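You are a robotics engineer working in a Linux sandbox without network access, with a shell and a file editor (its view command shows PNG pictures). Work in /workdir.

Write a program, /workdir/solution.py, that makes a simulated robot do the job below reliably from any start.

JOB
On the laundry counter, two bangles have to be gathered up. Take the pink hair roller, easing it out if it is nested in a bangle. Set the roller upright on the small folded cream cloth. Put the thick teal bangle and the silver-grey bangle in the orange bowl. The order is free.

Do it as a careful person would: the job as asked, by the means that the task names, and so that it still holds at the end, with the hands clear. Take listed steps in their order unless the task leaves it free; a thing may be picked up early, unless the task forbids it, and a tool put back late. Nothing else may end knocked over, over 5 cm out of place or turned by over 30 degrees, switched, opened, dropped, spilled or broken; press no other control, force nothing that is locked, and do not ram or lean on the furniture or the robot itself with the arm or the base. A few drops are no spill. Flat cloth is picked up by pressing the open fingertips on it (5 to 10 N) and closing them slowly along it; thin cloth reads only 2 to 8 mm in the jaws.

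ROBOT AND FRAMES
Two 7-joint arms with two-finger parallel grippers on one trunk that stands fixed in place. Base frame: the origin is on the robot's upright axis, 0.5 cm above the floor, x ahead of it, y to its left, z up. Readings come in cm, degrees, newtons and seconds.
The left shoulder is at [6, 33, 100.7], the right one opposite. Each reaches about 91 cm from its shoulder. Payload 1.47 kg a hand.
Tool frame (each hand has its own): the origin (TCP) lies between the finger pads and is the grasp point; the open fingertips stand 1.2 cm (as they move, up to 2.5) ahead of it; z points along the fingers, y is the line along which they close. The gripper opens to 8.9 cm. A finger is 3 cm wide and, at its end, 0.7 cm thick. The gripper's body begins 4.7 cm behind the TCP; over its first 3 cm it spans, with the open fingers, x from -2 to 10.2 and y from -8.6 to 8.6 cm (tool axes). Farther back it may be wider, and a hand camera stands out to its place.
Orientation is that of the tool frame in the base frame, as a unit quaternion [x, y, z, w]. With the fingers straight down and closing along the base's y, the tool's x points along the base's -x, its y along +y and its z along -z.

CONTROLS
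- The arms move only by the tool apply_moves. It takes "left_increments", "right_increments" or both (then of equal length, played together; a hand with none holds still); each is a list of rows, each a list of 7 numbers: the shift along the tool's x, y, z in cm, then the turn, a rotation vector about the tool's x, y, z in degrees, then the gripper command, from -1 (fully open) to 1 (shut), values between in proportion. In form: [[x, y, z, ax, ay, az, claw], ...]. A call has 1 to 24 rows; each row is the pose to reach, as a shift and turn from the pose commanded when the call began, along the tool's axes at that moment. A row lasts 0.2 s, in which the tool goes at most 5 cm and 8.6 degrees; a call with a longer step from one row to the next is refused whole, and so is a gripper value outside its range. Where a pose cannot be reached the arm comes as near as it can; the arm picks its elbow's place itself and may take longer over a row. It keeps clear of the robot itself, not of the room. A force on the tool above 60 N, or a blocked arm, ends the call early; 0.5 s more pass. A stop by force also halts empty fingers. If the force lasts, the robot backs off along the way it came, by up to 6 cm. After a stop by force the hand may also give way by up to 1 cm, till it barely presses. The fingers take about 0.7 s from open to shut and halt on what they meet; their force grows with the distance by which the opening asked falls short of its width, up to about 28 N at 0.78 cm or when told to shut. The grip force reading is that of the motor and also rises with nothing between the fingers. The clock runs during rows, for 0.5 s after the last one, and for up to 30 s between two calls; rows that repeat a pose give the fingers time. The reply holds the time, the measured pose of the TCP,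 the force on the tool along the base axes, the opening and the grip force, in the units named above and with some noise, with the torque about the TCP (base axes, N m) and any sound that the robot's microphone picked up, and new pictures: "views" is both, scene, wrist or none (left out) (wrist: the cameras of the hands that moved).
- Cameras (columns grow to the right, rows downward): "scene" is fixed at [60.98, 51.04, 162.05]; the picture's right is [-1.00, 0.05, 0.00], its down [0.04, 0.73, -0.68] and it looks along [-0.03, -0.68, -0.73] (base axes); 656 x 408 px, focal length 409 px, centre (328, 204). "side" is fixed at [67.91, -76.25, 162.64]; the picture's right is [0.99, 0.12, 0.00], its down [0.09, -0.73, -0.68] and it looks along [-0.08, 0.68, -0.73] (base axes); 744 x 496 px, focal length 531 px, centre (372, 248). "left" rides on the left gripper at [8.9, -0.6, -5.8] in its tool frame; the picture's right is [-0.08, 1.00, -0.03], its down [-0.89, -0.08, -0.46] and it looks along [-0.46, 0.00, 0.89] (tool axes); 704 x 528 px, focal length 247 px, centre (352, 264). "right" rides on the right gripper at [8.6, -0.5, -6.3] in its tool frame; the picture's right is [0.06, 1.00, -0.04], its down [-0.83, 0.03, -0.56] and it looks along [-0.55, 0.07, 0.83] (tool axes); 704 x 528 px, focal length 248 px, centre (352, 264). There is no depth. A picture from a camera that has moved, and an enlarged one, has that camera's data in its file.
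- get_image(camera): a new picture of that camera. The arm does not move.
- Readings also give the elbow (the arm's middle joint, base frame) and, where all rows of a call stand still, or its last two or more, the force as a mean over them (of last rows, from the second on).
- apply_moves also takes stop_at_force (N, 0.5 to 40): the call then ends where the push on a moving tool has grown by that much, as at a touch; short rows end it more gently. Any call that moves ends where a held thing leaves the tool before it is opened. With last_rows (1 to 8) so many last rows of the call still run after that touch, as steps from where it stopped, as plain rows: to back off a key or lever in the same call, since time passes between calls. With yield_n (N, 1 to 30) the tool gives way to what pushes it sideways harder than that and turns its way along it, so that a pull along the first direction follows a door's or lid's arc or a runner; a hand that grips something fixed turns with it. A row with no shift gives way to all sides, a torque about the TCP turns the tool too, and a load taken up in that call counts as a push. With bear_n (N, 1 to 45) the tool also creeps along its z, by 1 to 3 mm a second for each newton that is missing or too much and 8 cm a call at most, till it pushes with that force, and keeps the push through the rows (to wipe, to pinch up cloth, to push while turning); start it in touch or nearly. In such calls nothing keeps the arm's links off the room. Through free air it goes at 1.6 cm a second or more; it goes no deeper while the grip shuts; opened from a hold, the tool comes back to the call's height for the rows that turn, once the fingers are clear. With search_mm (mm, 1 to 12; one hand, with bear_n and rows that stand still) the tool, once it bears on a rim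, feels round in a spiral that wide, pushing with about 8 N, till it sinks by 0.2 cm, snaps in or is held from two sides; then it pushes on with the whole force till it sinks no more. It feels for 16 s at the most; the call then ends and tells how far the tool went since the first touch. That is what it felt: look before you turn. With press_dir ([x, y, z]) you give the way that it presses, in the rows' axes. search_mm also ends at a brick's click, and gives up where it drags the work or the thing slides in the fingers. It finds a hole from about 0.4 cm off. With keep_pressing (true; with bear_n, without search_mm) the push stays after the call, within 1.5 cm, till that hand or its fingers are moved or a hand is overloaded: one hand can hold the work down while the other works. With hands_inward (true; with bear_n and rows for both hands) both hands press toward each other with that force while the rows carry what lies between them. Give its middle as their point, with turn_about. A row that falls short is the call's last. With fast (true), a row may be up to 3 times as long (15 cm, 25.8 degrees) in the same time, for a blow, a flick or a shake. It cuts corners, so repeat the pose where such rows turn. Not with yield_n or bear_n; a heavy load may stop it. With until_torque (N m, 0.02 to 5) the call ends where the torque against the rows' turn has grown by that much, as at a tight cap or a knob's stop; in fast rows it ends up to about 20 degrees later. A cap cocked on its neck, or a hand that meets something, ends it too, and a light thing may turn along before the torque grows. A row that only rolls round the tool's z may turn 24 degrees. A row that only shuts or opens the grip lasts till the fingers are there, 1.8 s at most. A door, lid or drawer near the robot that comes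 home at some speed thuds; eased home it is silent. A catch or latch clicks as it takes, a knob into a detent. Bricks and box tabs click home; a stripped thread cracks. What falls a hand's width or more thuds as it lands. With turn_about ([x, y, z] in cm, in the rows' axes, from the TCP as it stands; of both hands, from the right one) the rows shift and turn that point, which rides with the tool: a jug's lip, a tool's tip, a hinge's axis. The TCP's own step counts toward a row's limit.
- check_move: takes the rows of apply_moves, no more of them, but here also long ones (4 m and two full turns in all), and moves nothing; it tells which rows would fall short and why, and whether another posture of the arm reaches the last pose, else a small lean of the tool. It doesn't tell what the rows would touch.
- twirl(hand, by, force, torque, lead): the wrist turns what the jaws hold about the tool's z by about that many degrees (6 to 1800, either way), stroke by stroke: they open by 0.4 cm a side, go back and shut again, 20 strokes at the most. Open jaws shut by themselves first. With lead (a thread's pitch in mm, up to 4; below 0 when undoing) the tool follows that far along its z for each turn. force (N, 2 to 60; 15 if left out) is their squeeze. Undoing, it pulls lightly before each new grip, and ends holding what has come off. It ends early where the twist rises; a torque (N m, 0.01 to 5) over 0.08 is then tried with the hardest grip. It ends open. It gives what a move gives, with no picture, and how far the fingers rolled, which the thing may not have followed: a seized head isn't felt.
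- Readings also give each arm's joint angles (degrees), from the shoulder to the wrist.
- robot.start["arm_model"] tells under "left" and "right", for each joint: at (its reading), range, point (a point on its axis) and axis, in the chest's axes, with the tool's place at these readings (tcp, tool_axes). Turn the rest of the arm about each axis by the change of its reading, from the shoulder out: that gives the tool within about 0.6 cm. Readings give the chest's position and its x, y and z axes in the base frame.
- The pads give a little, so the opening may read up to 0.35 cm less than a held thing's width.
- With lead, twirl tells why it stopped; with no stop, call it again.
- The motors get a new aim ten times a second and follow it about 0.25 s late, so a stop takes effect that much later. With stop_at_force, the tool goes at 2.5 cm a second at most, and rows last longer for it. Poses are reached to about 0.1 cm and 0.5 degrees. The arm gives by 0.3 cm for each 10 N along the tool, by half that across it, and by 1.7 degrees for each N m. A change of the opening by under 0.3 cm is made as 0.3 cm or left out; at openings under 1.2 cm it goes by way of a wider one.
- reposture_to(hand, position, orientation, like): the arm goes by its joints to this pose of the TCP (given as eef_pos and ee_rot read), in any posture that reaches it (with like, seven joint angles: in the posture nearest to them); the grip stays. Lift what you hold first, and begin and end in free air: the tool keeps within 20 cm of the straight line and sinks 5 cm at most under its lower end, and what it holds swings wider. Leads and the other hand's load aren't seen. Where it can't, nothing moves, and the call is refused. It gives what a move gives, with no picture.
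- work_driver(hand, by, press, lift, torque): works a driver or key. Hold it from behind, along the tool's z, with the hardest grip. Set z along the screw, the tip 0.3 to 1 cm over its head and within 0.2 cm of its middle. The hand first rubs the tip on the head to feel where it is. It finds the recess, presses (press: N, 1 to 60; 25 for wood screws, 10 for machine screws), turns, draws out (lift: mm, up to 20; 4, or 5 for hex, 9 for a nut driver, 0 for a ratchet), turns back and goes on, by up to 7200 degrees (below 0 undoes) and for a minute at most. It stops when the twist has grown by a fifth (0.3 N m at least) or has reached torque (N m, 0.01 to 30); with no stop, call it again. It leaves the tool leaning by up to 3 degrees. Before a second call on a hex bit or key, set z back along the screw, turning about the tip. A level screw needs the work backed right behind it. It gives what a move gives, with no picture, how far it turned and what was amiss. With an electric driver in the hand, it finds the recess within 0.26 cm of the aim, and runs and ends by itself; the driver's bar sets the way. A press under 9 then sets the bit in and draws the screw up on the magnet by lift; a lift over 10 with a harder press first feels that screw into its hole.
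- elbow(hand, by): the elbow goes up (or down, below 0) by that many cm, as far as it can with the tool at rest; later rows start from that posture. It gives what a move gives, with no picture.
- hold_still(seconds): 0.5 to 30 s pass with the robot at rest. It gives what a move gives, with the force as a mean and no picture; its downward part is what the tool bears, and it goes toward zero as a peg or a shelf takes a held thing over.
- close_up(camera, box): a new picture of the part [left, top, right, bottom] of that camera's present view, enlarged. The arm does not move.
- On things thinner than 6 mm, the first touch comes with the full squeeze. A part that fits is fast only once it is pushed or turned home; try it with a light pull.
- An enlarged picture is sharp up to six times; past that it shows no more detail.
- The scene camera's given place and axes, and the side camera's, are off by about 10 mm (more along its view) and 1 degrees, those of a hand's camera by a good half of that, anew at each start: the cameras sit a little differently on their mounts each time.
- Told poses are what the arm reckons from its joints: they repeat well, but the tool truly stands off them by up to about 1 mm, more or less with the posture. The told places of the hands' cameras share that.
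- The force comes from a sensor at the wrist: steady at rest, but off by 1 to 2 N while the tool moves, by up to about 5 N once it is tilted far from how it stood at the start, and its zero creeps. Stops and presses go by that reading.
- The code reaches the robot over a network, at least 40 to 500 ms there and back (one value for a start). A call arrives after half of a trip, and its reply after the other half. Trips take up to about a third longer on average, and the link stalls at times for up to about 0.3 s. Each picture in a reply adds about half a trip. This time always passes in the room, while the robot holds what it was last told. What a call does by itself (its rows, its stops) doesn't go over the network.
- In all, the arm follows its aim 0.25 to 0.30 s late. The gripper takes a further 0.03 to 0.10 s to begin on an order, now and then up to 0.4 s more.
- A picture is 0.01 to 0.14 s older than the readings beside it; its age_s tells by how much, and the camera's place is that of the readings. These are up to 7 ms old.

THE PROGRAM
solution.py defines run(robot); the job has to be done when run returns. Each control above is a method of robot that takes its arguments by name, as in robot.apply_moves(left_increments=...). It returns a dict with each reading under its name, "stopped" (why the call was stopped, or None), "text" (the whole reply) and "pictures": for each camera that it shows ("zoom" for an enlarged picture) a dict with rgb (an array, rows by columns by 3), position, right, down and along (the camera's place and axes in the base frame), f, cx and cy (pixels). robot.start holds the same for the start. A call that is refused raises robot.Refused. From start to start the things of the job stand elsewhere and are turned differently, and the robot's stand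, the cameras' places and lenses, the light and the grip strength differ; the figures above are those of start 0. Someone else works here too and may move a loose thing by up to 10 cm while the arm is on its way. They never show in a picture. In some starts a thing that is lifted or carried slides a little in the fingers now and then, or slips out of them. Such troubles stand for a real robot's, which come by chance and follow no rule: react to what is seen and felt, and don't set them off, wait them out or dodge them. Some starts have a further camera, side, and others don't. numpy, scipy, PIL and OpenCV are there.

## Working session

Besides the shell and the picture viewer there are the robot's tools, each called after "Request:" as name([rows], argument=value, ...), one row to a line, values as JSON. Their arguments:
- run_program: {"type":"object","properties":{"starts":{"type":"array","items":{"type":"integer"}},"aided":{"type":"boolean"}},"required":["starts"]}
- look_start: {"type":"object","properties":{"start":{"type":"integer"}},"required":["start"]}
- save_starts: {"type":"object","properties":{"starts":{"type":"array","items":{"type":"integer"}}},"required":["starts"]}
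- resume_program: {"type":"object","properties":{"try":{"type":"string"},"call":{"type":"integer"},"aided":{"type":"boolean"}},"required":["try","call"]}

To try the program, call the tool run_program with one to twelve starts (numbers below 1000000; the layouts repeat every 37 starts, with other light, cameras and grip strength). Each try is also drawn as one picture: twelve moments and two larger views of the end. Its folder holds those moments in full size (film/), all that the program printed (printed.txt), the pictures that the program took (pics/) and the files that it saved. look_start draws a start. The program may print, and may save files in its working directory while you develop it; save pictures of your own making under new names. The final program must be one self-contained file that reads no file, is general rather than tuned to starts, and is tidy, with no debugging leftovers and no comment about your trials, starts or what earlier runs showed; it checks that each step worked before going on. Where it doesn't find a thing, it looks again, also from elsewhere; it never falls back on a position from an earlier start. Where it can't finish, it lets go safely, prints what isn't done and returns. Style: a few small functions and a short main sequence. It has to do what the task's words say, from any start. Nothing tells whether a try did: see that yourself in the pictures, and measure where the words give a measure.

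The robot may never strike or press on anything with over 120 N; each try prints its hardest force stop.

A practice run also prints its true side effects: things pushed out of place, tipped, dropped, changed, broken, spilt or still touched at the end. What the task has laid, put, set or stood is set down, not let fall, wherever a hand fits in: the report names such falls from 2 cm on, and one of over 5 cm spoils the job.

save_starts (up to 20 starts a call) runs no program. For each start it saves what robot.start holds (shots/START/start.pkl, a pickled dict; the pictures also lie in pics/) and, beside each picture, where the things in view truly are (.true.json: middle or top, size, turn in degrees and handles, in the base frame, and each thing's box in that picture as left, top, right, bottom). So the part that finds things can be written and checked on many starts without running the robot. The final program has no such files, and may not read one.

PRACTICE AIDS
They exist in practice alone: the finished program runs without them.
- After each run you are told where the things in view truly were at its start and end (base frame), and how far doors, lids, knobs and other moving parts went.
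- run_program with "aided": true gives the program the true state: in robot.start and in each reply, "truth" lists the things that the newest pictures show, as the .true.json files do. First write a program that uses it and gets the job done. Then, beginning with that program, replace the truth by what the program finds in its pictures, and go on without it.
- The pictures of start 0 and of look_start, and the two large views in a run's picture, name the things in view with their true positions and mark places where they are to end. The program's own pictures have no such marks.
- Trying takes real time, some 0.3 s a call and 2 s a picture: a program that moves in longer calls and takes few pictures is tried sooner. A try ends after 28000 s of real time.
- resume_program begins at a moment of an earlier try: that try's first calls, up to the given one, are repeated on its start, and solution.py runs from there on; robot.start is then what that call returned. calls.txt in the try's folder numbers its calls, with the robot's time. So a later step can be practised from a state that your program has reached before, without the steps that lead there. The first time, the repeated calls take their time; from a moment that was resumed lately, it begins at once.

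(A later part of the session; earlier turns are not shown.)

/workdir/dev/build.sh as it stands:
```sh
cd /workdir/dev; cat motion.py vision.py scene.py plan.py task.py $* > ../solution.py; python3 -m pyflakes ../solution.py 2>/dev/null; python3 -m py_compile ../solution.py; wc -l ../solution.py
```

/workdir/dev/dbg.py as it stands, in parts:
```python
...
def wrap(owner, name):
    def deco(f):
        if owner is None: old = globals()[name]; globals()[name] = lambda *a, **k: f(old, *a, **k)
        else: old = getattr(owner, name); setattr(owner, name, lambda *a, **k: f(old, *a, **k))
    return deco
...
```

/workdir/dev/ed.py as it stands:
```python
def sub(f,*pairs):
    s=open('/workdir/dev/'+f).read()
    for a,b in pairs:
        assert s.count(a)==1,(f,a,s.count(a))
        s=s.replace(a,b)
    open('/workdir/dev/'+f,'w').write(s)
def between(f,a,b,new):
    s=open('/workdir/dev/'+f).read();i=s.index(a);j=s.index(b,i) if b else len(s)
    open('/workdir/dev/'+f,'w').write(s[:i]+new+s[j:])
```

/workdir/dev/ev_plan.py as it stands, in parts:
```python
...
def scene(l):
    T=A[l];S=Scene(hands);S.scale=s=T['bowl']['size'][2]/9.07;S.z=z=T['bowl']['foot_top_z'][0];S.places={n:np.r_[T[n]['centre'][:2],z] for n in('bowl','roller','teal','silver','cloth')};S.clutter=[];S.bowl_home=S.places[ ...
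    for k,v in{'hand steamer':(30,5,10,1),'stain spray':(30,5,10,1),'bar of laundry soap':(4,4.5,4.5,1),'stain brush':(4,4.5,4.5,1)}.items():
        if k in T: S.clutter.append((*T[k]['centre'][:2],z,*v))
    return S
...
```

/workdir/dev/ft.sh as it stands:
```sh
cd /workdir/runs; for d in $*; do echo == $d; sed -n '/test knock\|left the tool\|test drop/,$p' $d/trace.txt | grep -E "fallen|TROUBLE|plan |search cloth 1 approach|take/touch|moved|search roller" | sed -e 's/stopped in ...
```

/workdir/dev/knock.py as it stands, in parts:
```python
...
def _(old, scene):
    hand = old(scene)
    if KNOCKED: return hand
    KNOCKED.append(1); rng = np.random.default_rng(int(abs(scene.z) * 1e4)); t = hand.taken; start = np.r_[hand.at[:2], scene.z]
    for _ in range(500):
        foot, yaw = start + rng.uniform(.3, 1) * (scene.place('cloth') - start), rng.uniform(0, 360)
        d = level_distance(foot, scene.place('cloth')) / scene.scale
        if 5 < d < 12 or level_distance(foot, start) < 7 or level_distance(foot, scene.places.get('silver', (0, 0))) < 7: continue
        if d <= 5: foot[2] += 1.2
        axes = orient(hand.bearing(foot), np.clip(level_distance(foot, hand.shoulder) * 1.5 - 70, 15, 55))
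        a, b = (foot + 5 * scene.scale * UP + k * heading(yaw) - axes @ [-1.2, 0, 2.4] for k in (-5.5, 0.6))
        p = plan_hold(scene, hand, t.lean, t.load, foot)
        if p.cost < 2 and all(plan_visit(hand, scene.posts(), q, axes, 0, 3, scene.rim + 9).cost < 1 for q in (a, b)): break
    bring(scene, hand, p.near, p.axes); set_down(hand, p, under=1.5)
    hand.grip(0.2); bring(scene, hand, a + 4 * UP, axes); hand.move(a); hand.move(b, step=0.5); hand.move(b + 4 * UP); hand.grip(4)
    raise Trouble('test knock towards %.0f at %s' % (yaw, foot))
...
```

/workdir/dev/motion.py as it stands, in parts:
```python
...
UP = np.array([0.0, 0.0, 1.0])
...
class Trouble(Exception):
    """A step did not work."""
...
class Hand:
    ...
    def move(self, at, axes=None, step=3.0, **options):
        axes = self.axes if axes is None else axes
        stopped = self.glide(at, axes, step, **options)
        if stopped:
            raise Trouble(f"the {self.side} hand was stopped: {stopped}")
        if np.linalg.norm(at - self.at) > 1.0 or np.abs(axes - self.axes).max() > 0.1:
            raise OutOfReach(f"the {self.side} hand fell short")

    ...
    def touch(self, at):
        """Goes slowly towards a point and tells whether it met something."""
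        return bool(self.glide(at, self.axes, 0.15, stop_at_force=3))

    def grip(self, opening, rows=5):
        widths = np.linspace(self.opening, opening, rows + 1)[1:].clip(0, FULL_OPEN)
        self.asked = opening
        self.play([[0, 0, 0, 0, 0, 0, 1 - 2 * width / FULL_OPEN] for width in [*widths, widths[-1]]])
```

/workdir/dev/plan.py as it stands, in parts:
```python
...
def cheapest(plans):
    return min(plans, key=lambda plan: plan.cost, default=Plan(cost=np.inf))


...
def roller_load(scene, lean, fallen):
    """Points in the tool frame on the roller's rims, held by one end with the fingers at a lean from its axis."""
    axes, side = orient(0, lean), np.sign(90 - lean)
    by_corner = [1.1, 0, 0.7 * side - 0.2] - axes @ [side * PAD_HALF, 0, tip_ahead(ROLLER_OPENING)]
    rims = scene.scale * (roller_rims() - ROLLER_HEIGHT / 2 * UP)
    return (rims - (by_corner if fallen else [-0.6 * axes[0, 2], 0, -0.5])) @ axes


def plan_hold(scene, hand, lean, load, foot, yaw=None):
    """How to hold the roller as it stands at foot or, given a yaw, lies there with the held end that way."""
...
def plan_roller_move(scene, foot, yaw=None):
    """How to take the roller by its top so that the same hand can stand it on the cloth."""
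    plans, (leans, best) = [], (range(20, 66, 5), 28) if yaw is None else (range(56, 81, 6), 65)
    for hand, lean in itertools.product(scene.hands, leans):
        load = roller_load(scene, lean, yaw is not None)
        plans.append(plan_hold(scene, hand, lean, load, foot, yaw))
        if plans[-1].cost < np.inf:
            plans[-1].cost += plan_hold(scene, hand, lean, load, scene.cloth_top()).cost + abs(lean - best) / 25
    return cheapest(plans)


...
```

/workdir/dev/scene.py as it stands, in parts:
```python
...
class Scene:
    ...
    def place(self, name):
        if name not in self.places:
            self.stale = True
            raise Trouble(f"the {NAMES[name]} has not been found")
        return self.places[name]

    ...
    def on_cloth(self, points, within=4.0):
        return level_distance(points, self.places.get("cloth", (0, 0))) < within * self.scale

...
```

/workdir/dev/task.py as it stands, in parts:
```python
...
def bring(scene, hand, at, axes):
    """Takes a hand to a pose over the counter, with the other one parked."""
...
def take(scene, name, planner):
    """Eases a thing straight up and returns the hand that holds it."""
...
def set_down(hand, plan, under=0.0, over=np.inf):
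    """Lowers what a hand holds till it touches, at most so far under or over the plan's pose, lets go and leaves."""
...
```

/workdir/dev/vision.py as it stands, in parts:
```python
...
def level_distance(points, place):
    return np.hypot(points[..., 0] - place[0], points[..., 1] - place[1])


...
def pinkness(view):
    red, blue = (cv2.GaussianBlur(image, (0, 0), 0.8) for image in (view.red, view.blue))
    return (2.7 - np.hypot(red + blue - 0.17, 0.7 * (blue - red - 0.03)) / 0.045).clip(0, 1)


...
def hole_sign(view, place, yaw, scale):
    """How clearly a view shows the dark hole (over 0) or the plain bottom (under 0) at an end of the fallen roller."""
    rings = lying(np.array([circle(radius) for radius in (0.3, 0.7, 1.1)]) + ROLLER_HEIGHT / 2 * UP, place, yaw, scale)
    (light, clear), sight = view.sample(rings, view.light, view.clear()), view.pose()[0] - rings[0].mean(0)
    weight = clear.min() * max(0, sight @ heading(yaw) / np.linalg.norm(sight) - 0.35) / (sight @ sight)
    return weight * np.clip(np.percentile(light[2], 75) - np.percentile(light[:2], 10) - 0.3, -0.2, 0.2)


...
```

View /workdir/dev/m1.jpg

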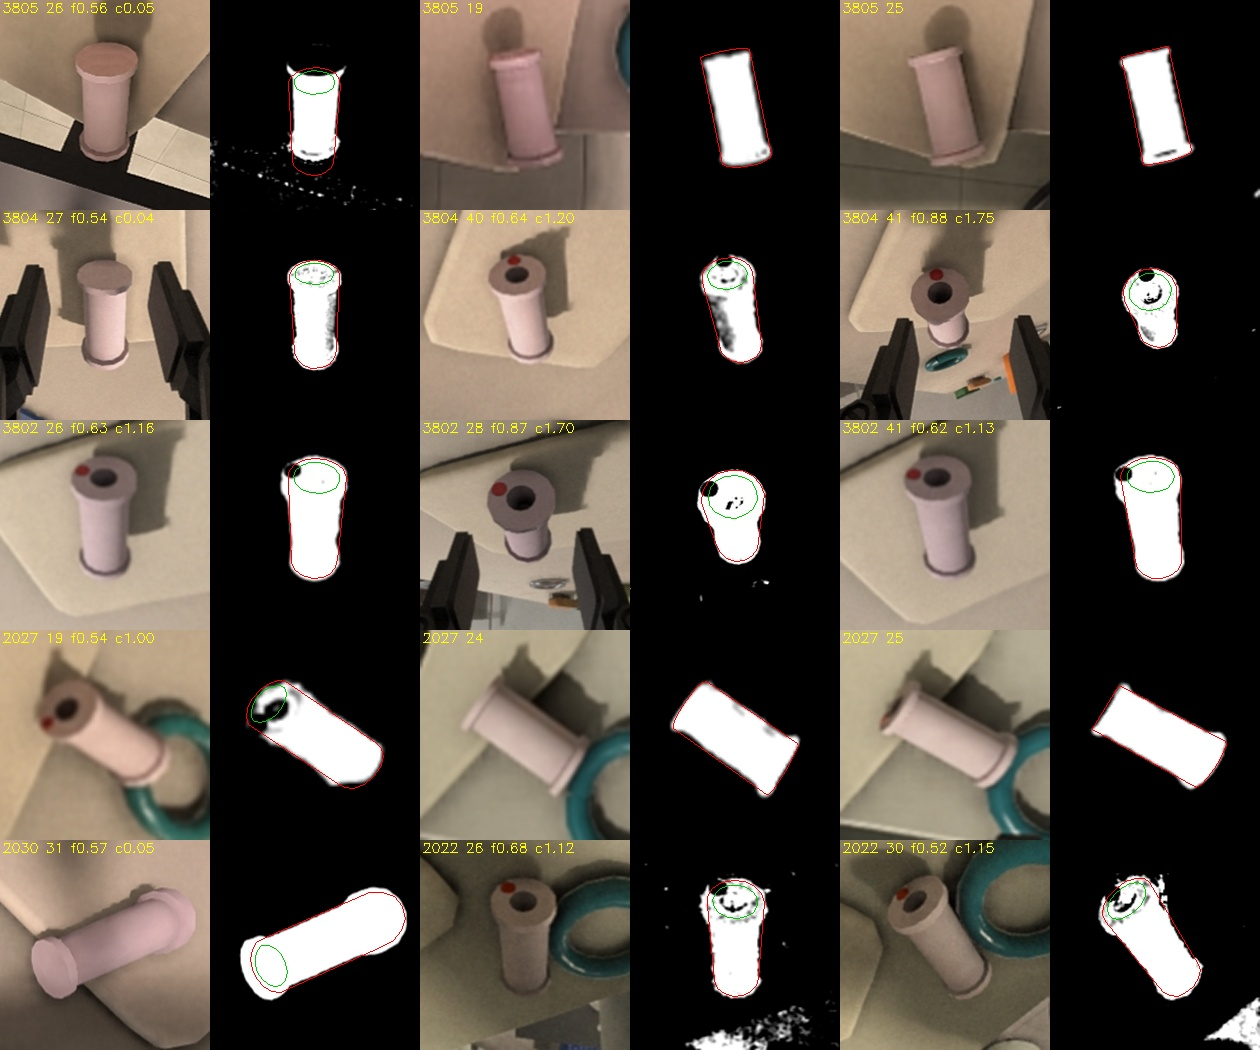

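```bash
cd /workdir/dev; python3 - <<'E'
from ed import *
sub('vision.py',('0.7 * (blue - red - 0.03))','0.4 * (blue - red))'),('- 0.3, -0.2, 0.2)','- 0.45, -0.2, 0.2)'))
sub('knock.py',('for k in (-5.5, 0.6))','for k in (-5.5, 1.5))'),('foot + 5 * scene.scale * UP','foot + 5.3 * scene.scale * UP'),('step=0.5','step=3.6'))
E
python3 ev_fit.py '026*' 012_start202{1,2}; python3 ev_fallen.py '011*' '012*' '014*' '015*' '016*' '020*' '026*' | cut -c1-70; sh build.sh dbg.py knock.py
```

```text
026_start3802 25 survey sc 0.80 fit 0.90 err [-0.   0.1 -0. ] yaw 295 err 0 tilt 90 [-40, 7] 1.9s
026_start3802 26 take/approach sc 0.00 fit 0.87 err [ 0.   0.1 -0. ] yaw 293 err -2 tilt 90 [0, 115] 0.1s
026_start3802 27 take/approach sc 0.00 fit 0.87 err [-0.   0.2 -0. ] yaw 294 err -1 tilt 90 [0, 112] 0.1s
026_start3802 28 take sc 0.00 fit 0.85 err [-0.1  0.3 -0. ] yaw 293 err -2 tilt 90 [0, 730] 0.1s
026_start3802 40 survey sc 0.82 fit 0.89 err [ 0.1  0.1 -0.3] yaw 297 err 2 tilt 90 [-57, 0] 1.8s
026_start3802 41 take/approach sc 0.00 fit 0.86 err [ 0.1 -0.1 -0.3] yaw 294 err -1 tilt 90 [0, 110] 0.1s
026_start3804 25 survey sc 0.64 fit 0.80 err [ 0.   0.1 -0.2] yaw 127 err -1 tilt 90 [35, 0] 2.5s
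026_start3804 26 take/approach sc 0.00 fit 0.84 err [-0.   0.2 -0.2] yaw 129 err 1 tilt 90 [0, 0] 0.1s
026_start3804 27 take sc 0.00 fit 0.86 err [-0.   0.1 -0.2] yaw 130 err 2 tilt 90 [0, -202] 0.1s
026_start3804 39 survey sc 0.65 fit 0.79 err [ 0.2  0.1 -0.2] yaw 84 err 1 tilt 90 [10, -24] 2.0s
026_start3804 40 take/approach sc 0.00 fit 0.81 err [ 0.1 -0.1 -0.2] yaw 83 err 0 tilt 90 [132, 0] 0.1s
026_start3804 41 take sc 0.00 fit 0.82 err [ 0.   0.  -0.2] yaw 82 err -1 tilt 90 [779, 0] 0.1s
026_start3805 25 survey sc 0.70 fit 0.81 err [-0.  -0.1 -0. ] yaw 189 err 6 tilt 91 [0, 0] 1.7s
026_start3805 26 take/approach sc 0.00 fit 0.87 err [-0.1  0.  -0. ] yaw 190 err 7 tilt 91 [0, -80] 0.1s
026_start3805 38 survey sc 0.67 fit 0.84 err [-0.  -0.1  0.2] yaw 9 err 6 tilt 91 [0, 0] 2.1s
026_start3805 50 survey sc 0.68 fit 0.85 err [ 0.  -0.1 -0.1] yaw 190 err 7 tilt 91 [0, 0] 1.9s
012_start2021 25 survey sc 0.70 fit 0.87 err [-0.  -0.  -0.2] yaw 146 err 1 tilt 90 [-28, 0] 1.8s
012_start2021 26 take/approach sc 0.00 fit 0.89 err [-0.  -0.  -0.2] yaw 144 err -1 tilt 90 [0, 0] 0.1s
012_start2021 27 take sc 0.00 fit 0.87 err [-0.  -0.  -0.2] yaw 145 err 0 tilt 90 [0, 0] 0.1s
012_start2022 25 survey sc 0.75 fit 0.84 err [-0.  0.  0.] yaw 15 err 1 tilt 90 [0, 0] 1.6s
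012_start2022 26 take/approach sc 0.00 fit 0.84 err [0.2 0.  0. ] yaw 14 err 0 tilt 90 [151, 0] 0.1s
012_start2022 27 take/approach sc 0.00 fit 0.88 err [-0.1 -0.   0. ] yaw 16 err 2 tilt 90 [0, 0] 0.1s
012_start2022 28 take/approach sc 0.00 fit 0.84 err [ 0.2 -0.   0. ] yaw 14 err 0 tilt 90 [155, 0] 0.1s
012_start2022 29 take/approach sc 0.00 fit 0.92 err [-0.1  0.2  0. ] yaw 16 err 2 tilt 90 [0, 0] 0.1s
012_start2022 30 take/approach sc 0.00 fit 0.84 err [ 0.1 -0.1  0. ] yaw 14 err 0 tilt 90 [82, 0] 0.1s
011_start2019 14 tilt 90 true 0.88 rival 0.22 [22.25 90.5 ] flannel 55
011_start2025 14 tilt 90 true 0.81 rival 0.11 [91.25 16.5 ] lint rolle
011_start2027 14 tilt 78 true 0.74 rival 0.15 [  5.25 -49.5 ] silver 5
011_start2028 14 tilt 90 true 0.79 rival 0.05 [  1.25 -40.  ] stain br
012_start2020 14 tilt 90 true 0.83 rival 0.08 [56.  89.5] laundry ches
012_start2021 14 tilt 90 true 0.70 rival 0.12 [40.5  77.75] flannel 29
012_start2022 0 tilt 0 true 0.53 rival 0.52 [ 1.25 64.25] flannel 25
012_start2022 14 tilt 90 true 0.74 rival 0.75 [34.25 35.  ] tumble dry
012_start2026 0 tilt 0 true 0.41 rival 0.55 [ 1.   65.75] tumble dryer
012_start2030 14 tilt 84 true 0.81 rival 0.36 [109. -24.] stain powder
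014_start3702 0 tilt 0 true 0.46 rival 0.44 [36.5 16.5] tumble dryer p
014_start3708 0 tilt 0 true 0.49 rival 0.44 [ 96.   -90.75] sponge 45
015_start3714 0 tilt 0 true 0.45 rival 0.62 [ 41.75 -14.75] bowl 16
015_start3720 0 tilt 0 true 0.47 rival 0.52 [ 39.5  -90.75] sponge 40
016_start3724 0 tilt 0 true 0.45 rival 0.43 [  1.25 -42.25] tumble dry
016_start3725 0 tilt 0 true 0.44 rival 0.35 [ 23.5  -35.75] tumble dry
016_start3728 0 tilt 0 true 0.53 rival 0.38 [  1.25 -40.  ] teal 83
016_start3730 0 tilt 0 true 0.48 rival 0.35 [29.25 28.  ] cloth 48
016_start3732 0 tilt 0 true 0.56 rival 0.38 [104.   -31.25] laundry po
016_start3735 0 tilt 0 true 0.45 rival 0.77 [ 92.25 -86.5 ] hand steam
020_start3742 14 tilt 90 true 0.87 rival 0.15 [  1.   -40.25] silver 7
020_start3750 14 tilt 90 true 0.88 rival 0.21 [15.25 44.  ] flannel 56
026_start3802 14 tilt 90 true 0.81 rival 0.15 [  1.   -45.75] teal 88
026_start3803 0 tilt 0 true 0.29 rival 0.43 [ 1.25 88.5 ] flannel 84
026_start3804 14 tilt 90 true 0.60 rival 0.11 [ 31.25 -33.25] stain br
026_start3805 14 tilt 91 true 0.60 rival 0.06 [65.75 88.25] flannel 52
70 upright as fallen [0.29 0.43 0.48 0.53 0.74]
1196 ../solution.py
```

Request:
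run_program(starts=[3805,3806,3807,3808,3809,3810], aided=true)

```text
start 3805: the program ran to its end; ended at 213 s after 94 calls; force stops 0; side effects: none; picture: runs/027_start3805/film.png
truly, at the start (base frame, cm): hair roller middle [53.5, -13.9, 94.2], turned 168.0 degrees; polishing cloth middle [56.1, 0.6, 91.7], turned -106.0 degrees; bangle middle [53.0, -13.9, 91.8], turned 177.0 degrees; drip bowl middle [78.5, -3.2, 95.7], turned 20.0 degrees; bangle middle [53.6, -25.4, 91.6], turned 125.0 degrees
truly, at the end (base frame, cm): hair roller middle [56.0, 0.5, 95.4], turned 151.0 degrees; polishing cloth middle [56.2, 0.6, 91.7], turned -106.0 degrees; bangle middle [53.0, -13.9, 91.8], turned 177.0 degrees; drip bowl middle [78.5, -3.2, 95.7], turned 20.0 degrees; bangle middle [53.6, -25.4, 91.6], turned 125.0 degrees; sponge middle [49.2, -82.5, 92.7]
truly, parts that move: tumble dryer water tank slides from 0 (shut) to 207 (open) mm: 0 at the start, 0 to 0 on the way, 0 at the end; stain spray trigger turns from 0 (shut) to 20 (open) degrees: -0 at the start, -0 to -0 on the way, -0 at the end; hand steamer steam switch slides from 0 (shut) to 15 (open) mm: 0 at the start, 0 to 0 on the way, 0 at the end
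Trouble: test knock towards 340 at [55.63 -0.35 92.07]
Trouble: the hair roller has not been found
The hair roller is upright on the cloth.
The teal bangle is in the bowl.
The silver bangle is in the bowl.

start 3806: the program ran to its end; ended at 321 s after 142 calls; force stops 0; side effects: none; picture: runs/027_start3806/film.png
truly, at the start (base frame, cm): hair roller middle [59.9, 15.6, 86.8], turned -122.0 degrees; polishing cloth middle [77.2, 15.5, 84.5], turned 170.0 degrees; bangle middle [59.9, 15.6, 84.6], turned -122.0 degrees; drip bowl middle [81.8, -23.6, 88.2], turned -150.0 degrees; bangle middle [67.2, -21.7, 84.4], turned -113.0 degrees
truly, at the end (base frame, cm): hair roller middle [77.5, 15.5, 87.9], turned 157.0 degrees; polishing cloth middle [77.3, 15.4, 84.5], turned 170.0 degrees; bangle middle [59.9, 15.6, 84.6], turned -122.0 degrees; drip bowl middle [81.8, -23.6, 88.2], turned -150.0 degrees; bangle middle [67.2, -21.7, 84.4], turned -113.0 degrees
truly, parts that move: hand steamer steam switch slides from 0 (shut) to 13 (open) mm: 0 at the start, 0 to 0 on the way, 0 at the end; tumble dryer water tank slides from 0 (shut) to 191 (open) mm: 0 at the start, 0 to 0 on the way, 0 at the end; tumble dryer program dial turns from 0 (shut) to 315 (open) degrees: -0 at the start, -0 to -0 on the way, -0 at the end; laundry chest duster drawer slides from 0 (shut) to 377 (open) mm: 0 at the start, 0 to 0 on the way, 0 at the end
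Trouble: test knock towards 100 at [75.39 15.57 85.08]
Trouble: the hair roller has not been found
Trouble: the left hand was stopped: stopped in row 10 (left hand): the held thing left the tool; the commanded pose is now the measured one
The hair roller is upright on the cloth.
The teal bangle is in the bowl.
The silver bangle is in the bowl.

start 3807: the program ran to its end; ended at 171 s after 81 calls; force stops 0; side effects: none; picture: runs/027_start3807/film.png
truly, at the start (base frame, cm): hair roller middle [59.8, -0.3, 94.4], turned 133.0 degrees; polishing cloth middle [65.8, 19.0, 91.9], turned -58.0 degrees; bangle middle [59.6, -0.6, 92.0], turned 148.0 degrees; drip bowl middle [66.7, -26.3, 96.0], turned -120.0 degrees; bangle middle [62.9, -42.1, 91.8], turned 28.0 degrees
truly, at the end (base frame, cm): hair roller middle [68.8, 14.8, 95.6], turned 154.0 degrees; polishing cloth middle [66.6, 18.2, 91.9], turned -58.0 degrees; bangle middle [59.6, -0.6, 92.0], turned 147.0 degrees; drip bowl middle [66.7, -26.3, 96.0], turned -120.0 degrees; bangle middle [62.9, -42.1, 91.8], turned 28.0 degrees
truly, parts that move: tumble dryer program dial turns from 0 (shut) to 315 (open) degrees: -0 at the start, -0 to -0 on the way, -0 at the end; hand steamer steam switch slides from 0 (shut) to 15 (open) mm: 0 at the start, 0 to 0 on the way, 0 at the end
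Trouble: test knock towards 307 at [65.55 18.72 92.58]
Trouble: the hair roller has not been found
The hair roller is upright on the cloth.
The teal bangle is in the bowl.
The silver bangle is in the bowl.

start 3808: the program ran to its end; ended at 194 s after 94 calls; force stops 0; side effects: none; picture: runs/027_start3808/film.png
truly, at the start (base frame, cm): hair roller middle [80.3, -30.7, 96.1], turned -102.0 degrees; polishing cloth middle [65.9, 8.6, 93.6], turned 59.0 degrees; bangle middle [79.9, -30.9, 93.7], turned -96.0 degrees; drip bowl middle [90.2, -15.4, 97.7], turned 145.0 degrees; bangle middle [46.3, -33.1, 93.4], turned 92.0 degrees; tumble dryer program dial middle [49.8, -5.5, 82.1], turned to -0.0 degrees (shut 0.0, open 315.0)
truly, at the end (base frame, cm): hair roller middle [65.6, 8.6, 97.3], turned -49.0 degrees; polishing cloth middle [65.9, 8.5, 93.6], turned 59.0 degrees; bangle middle [79.9, -30.9, 93.7], turned -96.0 degrees; drip bowl middle [90.2, -15.4, 97.7], turned 145.0 degrees; bangle middle [46.3, -33.1, 93.4], turned 92.0 degrees; sponge middle [53.5, -74.1, 94.6]
truly, parts that move: tumble dryer program dial turns from 0 (shut) to 315 (open) degrees: -0 at the start, -0 to -0 on the way, -0 at the end; tumble dryer water tank slides from 0 (shut) to 210 (open) mm: 0 at the start, 0 to 0 on the way, 0 at the end; hand steamer steam switch slides from 0 (shut) to 15 (open) mm: 0 at the start, 0 to 0 on the way, 0 at the end
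Trouble: test knock towards 342 at [ 75.49 -18.42  92.97]
Trouble: the hair roller has not been found
The hair roller is upright on the cloth.
The teal bangle is in the bowl.
The silver bangle is in the bowl.

start 3809: the program ran to its end; ended at 224 s after 94 calls; force stops 0; side effects: none; picture: runs/027_start3809/film.png
truly, at the start (base frame, cm): hair roller middle [70.4, -3.8, 96.2], turned 163.0 degrees; polishing cloth middle [82.9, -24.2, 93.7], turned -60.0 degrees; bangle middle [70.9, -3.6, 93.8], turned 167.0 degrees; drip bowl middle [82.9, -51.8, 97.9], turned -155.0 degrees; bangle middle [66.4, -38.5, 93.6], turned 136.0 degrees; stain brush middle [45.2, -48.3, 94.9], turned -135.0 degrees
truly, at the end (base frame, cm): hair roller middle [82.8, -24.3, 97.5], turned 143.0 degrees; polishing cloth middle [82.9, -24.2, 93.7], turned -60.0 degrees; bangle middle [70.9, -3.6, 93.8], turned 167.0 degrees; drip bowl middle [82.9, -51.8, 97.9], turned -155.0 degrees; bangle middle [66.4, -38.5, 93.6], turned 136.0 degrees; laundry capsule middle [17.9, -62.5, 94.0], turned -176.0 degrees; laundry capsule middle [27.0, -65.9, 94.0], turned 145.0 degrees; laundry capsule middle [13.4, -69.1, 94.0], turned -175.0 degrees; laundry capsule middle [18.6, -75.4, 94.0], turned 165.0 degrees; sponge middle [36.9, -59.1, 94.8]; measuring jug middle [36.0, -87.6, 100.8], turned -138.0 degrees; stain spray trigger middle [59.1, -68.8, 112.3], turned to -0.0 degrees (shut 0.0, open 20.0); stain brush middle [45.2, -48.3, 94.9], turned -135.0 degrees; stain spray middle [58.9, -65.5, 105.0], turned 93.0 degrees
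truly, parts that move: stain spray trigger turns from 0 (shut) to 20 (open) degrees: -0 at the start, -0 to -0 on the way, -0 at the end; hand steamer steam switch slides from 0 (shut) to 15 (open) mm: 0 at the start, 0 to 0 on the way, 0 at the end; washing machine soap drawer slides from 0 (shut) to 214 (open) mm: 0 at the start, 0 to 0 on the way, 0 at the end; tumble dryer program dial turns from 0 (shut) to 315 (open) degrees: -0 at the start, -0 to -0 on the way, -0 at the end; tumble dryer water tank slides from 0 (shut) to 214 (open) mm: 0 at the start, 0 to 0 on the way, 0 at the end; washing machine program dial turns from 0 (shut) to 315 (open) degrees: -0 at the start, -0 to -0 on the way, -0 at the end; tumble dryer start button slides from 0 (shut) to 2 (open) mm: -0 at the start, -0 to -0 on the way, -0 at the end; tumble dryer power button slides from 0 (shut) to 2 (open) mm: -0 at the start, -0 to -0 on the way, -0 at the end
Trouble: test knock towards 203 at [ 74.9  -11.67  93.07]
Trouble: the hair roller has not been found
The hair roller is upright on the cloth.
The teal bangle is in the bowl.
The silver bangle is in the bowl.

start 3810: the program ran to its end; ended at 229 s after 97 calls; force stops 0; side effects: none; picture: runs/027_start3810/film.png
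truly, at the start (base frame, cm): hair roller middle [56.1, -4.2, 88.1], turned 64.0 degrees; polishing cloth middle [63.7, 20.2, 85.7], turned -58.0 degrees; bangle middle [56.1, -4.2, 85.8], turned 64.0 degrees; drip bowl middle [80.6, -4.8, 89.5], turned -153.0 degrees; bangle middle [66.2, -11.2, 85.7], turned -91.0 degrees
truly, at the end (base frame, cm): hair roller middle [63.7, 20.4, 89.2], turned 81.0 degrees; polishing cloth middle [63.7, 20.2, 85.7], turned -58.0 degrees; bangle middle [56.1, -4.2, 85.8], turned 64.0 degrees; drip bowl middle [80.6, -4.8, 89.5], turned -153.0 degrees; bangle middle [66.2, -11.2, 85.7], turned -91.0 degrees
truly, parts that move: hand steamer steam switch slides from 0 (shut) to 13 (open) mm: 0 at the start, 0 to 0 on the way, 0 at the end
Trouble: test knock towards 180 at [59.29  6.64 85.08]
Trouble: the hair roller has not been found
The hair roller is upright on the cloth.
The teal bangle is in the bowl.
The silver bangle is in the bowl.
```

```bash
cd /workdir/runs; sed -i 's/| cut -c1-150/| grep -v "fit fallen" | cut -c1-130/' ../dev/ft.sh; sh ../dev/ft.sh 027_*; grep -B8 -A8 -m1 "left the tool" 027_start3806/trace.txt | cut -c1-170
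```

```text
== 027_start3805
 TROUBLE test knock towards 340 at [55.63 -0.35 92.07]
 TROUBLE the hair roller has not been found
 search roller 12 survey [59.45 -2.68 92.08] score 0.93 err [-0.05 -0.08]
 search fallen 12 survey [59.37 -2.95 92.08] score 0.61 err [-0.13 -0.35]
 search roller 1 take/approach [59.46 -2.67 92.08] score 1.00 err [-0.04 -0.07]
 plan roller right cost 0.1 tilt 30 turn -0 roll -0 [59.2 -2.82 97.81] lean 30 
 search roller 1 take [59.39 -2.69 92.08] score 0.69 err [-0.11 -0.09]
 moved roller [59.4 -2.6 98.2] -> [55.9 0.5 97.7] tilt 0 in tool [-0.9 -0.1 2.3] -> [-1.2 0. 2.7]
 search cloth 1 approach [56.09 0.46 90.83] score 0.58 err [-0.11 -0.14]
 plan cloth right cost 0.0 tilt 30 turn -0 roll 0 [55.7 0.33 97.81] lean 30 
 search roller 1 [55.93 0.55 92.08] score 0.92 err [-0.07 0.05]
 search roller 1 [55.97 0.53 92.08] score 0.92 err [-0.03 0.03]
== 027_start3806
 TROUBLE test knock towards 100 at [75.39 15.57 85.08]
 TROUBLE the hair roller has not been found
 search roller 12 survey [107.7 32. 83.92] score 0.36 err [32.2 11.7]
 search fallen 12 survey [75.6 20.5 85.07] score 0.67 err [0.1 0.2]
 fallen 12 survey yaw 89 true 87.0 tilt 90 sign 35 [10, -25]
 fallen 1 take/approach yaw 86 true 87.0 tilt 90 sign 156 [131, 0]
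 plan fallen left cost 0.8 tilt 34 turn -51 roll -142 [75.03 23.63 88.33] lean 62 
 fallen 1 take yaw 86 true 87.0 tilt 90 sign 906 [797, 0]
 l t 196.6 take/touch [75.07 23.67 88.61] w 4.77 F [0.0, 0.1, 1.6] q [-16 40 23 87 22 39 69] 
 moved roller [75.5 20.3 89.1] -> [78.4 20.2 86.6] tilt 90 in tool [-1.9 -0.2 3.4] -> [-0.4 -3. 6.4]
 TROUBLE the left hand was stopped: 
 search roller 12 survey [101.49 33.25 83.94] score 0.32 err [23.09 13.05]
 search fallen 12 survey [78.72 20.53 85.08] score 0.70 err [0.32 0.33]
 fallen 12 survey yaw 58 true 57.0 tilt 90 sign 608 [0, -49]
 fallen 1 take/approach yaw 56 true 57.0 tilt 90 sign 486 [61, 0]
 plan fallen left cost 1.0 tilt 25 turn -64 roll -127 [79.37 22.74 88.12] lean 74 
 fallen 1 take yaw 56 true 57.0 tilt 90 sign 964 [623, 0]
 l t 290.2 take/touch [79.36 22.73 88.1 ] w 4.77 F [0.6, -0.2, 1.5] q [-6 58 17 50 10 65 53] 
 moved roller [78.4 20.1 89.3] -> [77.2 15.6 90.4] tilt 3 in tool [-2.1 0. 2.3] -> [-2.5 -0. 2.5]
 search cloth 1 approach [77.26 15.43 83.94] score 0.59 err [-0.04 0.03]
 plan cloth left cost 0.0 tilt 74 turn -0 roll -0 [75.62 15.96 90.45] lean 74 
 search roller 1 [77.59 15.58 85.08] score 0.80 err [0.09 0.08]
 search roller 1 [77.56 15.56 85.08] score 0.76 err [0.06 0.06]
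== 027_start3807
 TROUBLE test knock towards 307 at [65.55 18.72 92.58]
 TROUBLE the hair roller has not been found
 search roller 12 survey [68.84 14.83 92.57] score 0.81 err [0.04 0.03]
 search fallen 12 survey [68.37 14.82 92.57] score 0.31 err [-0.43 0.02]
 search roller 1 [68.73 14.87 92.57] score 0.88 err [-0.07 0.07]
 search roller 1 [68.78 14.92 92.57] score 0.87 err [-0.02 0.12]
== 027_start3808
 TROUBLE test knock towards 342 at [ 75.49 -18.42 92.97]
 TROUBLE the hair roller has not been found
 search roller 12 survey [ 79.85 -19.19 92.89] score 0.75 err [-0.05 0.21]
 search fallen 12 survey [ 81.67 -18.49 92.89] score 0.86 err [1.77 0.91]
 search roller 1 take/approach [ 79.89 -19.2 92.89] score 0.94 err [-0.01 0.2 ]
 plan roller right cost 0.1 tilt 30 turn 0 roll -0 [ 79.6 -19.25 98.64] lean 30 
 search roller 1 take [ 79.89 -19.27 92.89] score 0.64 err [-0.01 0.13]
 search cloth 1 approach [65.83 8.7 92.89] score 0.70 err [-0.07 0.1 ]
 plan cloth right cost 0.0 tilt 30 turn -0 roll -0 [65.35 8.52 99.89] lean 30 
 search roller 1 [65.54 8.76 94.14] score 0.75 err [-0.06 0.16]
 search roller 1 [65.51 8.77 94.14] score 0.75 err [-0.09 0.17]
== 027_start3809
 TROUBLE test knock towards 203 at [ 74.9 -11.67 93.07]
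 TROUBLE the hair roller has not been found
 search roller 12 survey [ 71.1 -13. 93.1] score 0.91 err [ 0.1 -0.2]
 search fallen 12 survey [ 35.22 -20.07 93.1 ] score 1.00 err [-35.78 -7.27]
 search roller 1 take/approach [ 71.12 -12.95 93.1 ] score 1.01 err [ 0.12 -0.15]
 plan roller right cost 0.2 tilt 30 turn -0 roll -0 [ 70.83 -13.04 99.01] lean 30 
 search roller 1 take [ 71.09 -12.96 93.1 ] score 0.71 err [ 0.09 -0.16]
 search cloth 1 approach [ 82.91 -24.28 93.1 ] score 0.79 err [ 0.01 -0.08]
 plan cloth right cost 0.1 tilt 30 turn -0 roll -0 [ 82.55 -24.37 100.3 ] lean 30 
 search roller 1 [ 82.86 -24.51 94.38] score 0.83 err [ 0.06 -0.21]
 search roller 1 [ 82.85 -24.5 94.38] score 0.85 err [ 0.05 -0.2 ]
== 027_start3810
 TROUBLE test knock towards 180 at [59.29 6.64 85.08]
 TROUBLE the hair roller has not been found
 search roller 12 survey [54.6 7.5 85.05] score 0.91 err [-0. 0.1]
 search fallen 12 survey [54.38 6.78 85.05] score 0.58 err [-0.22 -0.62]
 search roller 1 take/approach [54.56 7.36 85.05] score 1.00 err [-0.04 -0.04]
 plan roller left cost 0.1 tilt 30 turn 0 roll -0 [54.29 7.5 90.33] lean 30 
 search roller 1 take [54.59 7.43 85.05] score 0.71 err [-0.01 0.03]
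 search cloth 1 approach [63.7 20.25 85.05] score 0.59 err [0. 0.05]
 plan cloth left cost -0.0 tilt 30 turn -0 roll -0 [63.3 20.31 91.49] lean 30 
 search roller 1 [63.65 20.33 86.2 ] score 0.66 err [-0.05 -0.07]
 search roller 1 [63.62 20.3 86.2 ] score 0.59 err [-0.08 -0.1 ]
  plan fallen left cost 0.8 tilt 34 turn -51 roll -142 [75.03 23.63 88.33] lean 62 
    l t 186.0 take/grip [ 73.26  26.34 101.59] w 4.77 F [0.3, -0.4, 0.3] q [-21  29  24  82  21  55  73]  
    l t 191.1 take [75.11 23.74 91.14] w 4.77 F [0.1, -0.3, 0.5] q [-17  38  23  86  22  42  70]  
     fit fallen [86.26 75.54 20.82 85.25] 0.84 err [0.04 0.52 0.18]
  fallen 1 take yaw 86 true 87.0 tilt 90 sign 906 [797, 0]
    l t 196.6 take/touch [75.07 23.67 88.61] w 4.77 F [0.0, 0.1, 1.6] q [-16  40  23  87  22  39  69] stopped in row 21 (left hand): the force on the tool changed by as m
    l t 199.1 take/grip [75.05 23.66 88.58] w 3.03 F [-0.1, -0.1, 0.7] q [-16  40  23  87  22  39  69]  
    l t 201.0 take [75.   23.63 91.15] w 3.03 F [0.2, -0.2, 0.1] q [-16  37  23  86  22  42  70]  
    l t 204.3 approach/travel [75.22 18.93 92.86] w 0.0 F [0.4, 0.3, 0.3] q [  2  28  10 107 -11   2  46] stopped in row 10 (left hand): the held thing left the tool; the
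      moved roller [75.5 20.3 89.1] -> [78.4 20.2 86.6] tilt 90 in tool [-1.9 -0.2  3.4] -> [-0.4 -3.   6.4]
  TROUBLE the left hand was stopped: stopped in row 10 (left hand): the held thing left the tool; the commanded pose is now the measured one
    l t 206.2 back_off/grip [75.22 18.92 92.85] w 0.0 F [0.3, 0.0, 0.4] q [  2  28  10 107 -11   2  46]  
    l t 208.3 back_off/grip [75.22 18.91 92.86] w 1.53 F [0.3, 0.0, 0.4] q [  2  28  10 107 -11   2  46]  
    l t 210.0 back_off [75.24 18.86 95.4 ] w 1.53 F [0.1, 0.0, 0.2] q [  0  26  11 106 -10   5  45]  
    l t 211.7 back_off [ 72.82  19.54 101.51] w 1.53 F [0.0, 0.0, 0.3] q [ -4  17  16 109  -6  12  42]  
    l t 216.2 survey/travel [ 21.23  65.59 122.78] w 1.53 F [0.3, -0.3, 0.0] q [-33 -26 -20  99 -11  96  11]  
    r t 217.5 survey [ 21.23 -65.62 122.65] w 8.88 F [-0.1, -0.4, -0.1] q [-62 -24  -2 100  -1  94   1]  
```

```bash
cd /workdir/dev; python3 - <<'E'
from ed import *
sub('plan.py',('[1.1, 0, 0.7 * side - 0.2]','[1.2, 0, 0.55 * side - 0.35]'),('(range(56, 81, 6), 65)','(range(60, 81, 5), 75)'))
E
cat > knock.py <<'E'


# ---- dev-only: lays the roller down on the way, pointing anywhere, to exercise the recovery; skips the bangles
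KNOCKED = []
@wrap(None, 'take_roller')
def _(old, scene):
    if KNOCKED: return old(scene)
    rng = np.random.default_rng(int(abs(scene.z) * 1e4)); start = scene.place('roller'); load = roller_load(scene, 65, False)
    hand = take(scene, 'roller', lambda: cheapest(plan_hold(scene, h, 65, load + [0, 0, 1.0], scene.place('roller')) for h in scene.hands)); KNOCKED.append(1)
    for _ in range(3000):
        foot, yaw, want = start + rng.uniform(.2, .9) * (scene.place('cloth') - start) + [rng.uniform(0, 5), 0, 0], rng.uniform(0, 360), rng.uniform(0, 360) if _ % 300 == 0 else want
        if level_distance(foot, start) < 7.5 or level_distance(foot, scene.places.get('silver', (0, 0))) < 7.5: continue
        if scene.on_cloth(foot, 9):
            if rng.uniform() < .6: continue
            foot[2] += 1.2
        p = plan_hold(scene, hand, 65, hand.taken.load, foot, yaw)
        if p.cost > 2.5: continue
        swing = (want - yaw + 180) % 360 - 180; ok = []
        for lean, way in itertools.product((100, 115), (yaw, yaw + 180)):
            a, b = (plan_hold(scene, hand, lean, roller_load(scene, lean, True), foot, way + k) for k in (0, swing))
            if a.cost + b.cost < 2.5 and abs(swing) < 150: ok.append((a, b))
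        if ok: break
    a, b = ok[0]
    bring(scene, hand, p.near, p.axes); set_down(hand, p, under=2)
    bring(scene, hand, a.top, a.axes); hand.move(a.near); hand.touch(a.at - 2 * UP); hand.grip(0); hand.taken = a; hand.move(a.near, step=.6)
    bring(scene, hand, b.near, b.axes); set_down(hand, b, under=2)
    raise Trouble('test knock towards %.0f at %s' % (want, foot))
def stow_bangle(scene, name): pass
def print(*a, p=print):
    if 'in the bowl' not in str(a): p(*a)
ATTEMPTS = 6
E
sh build.sh dbg.py knock.py
```

```text
1204 ../solution.py
```

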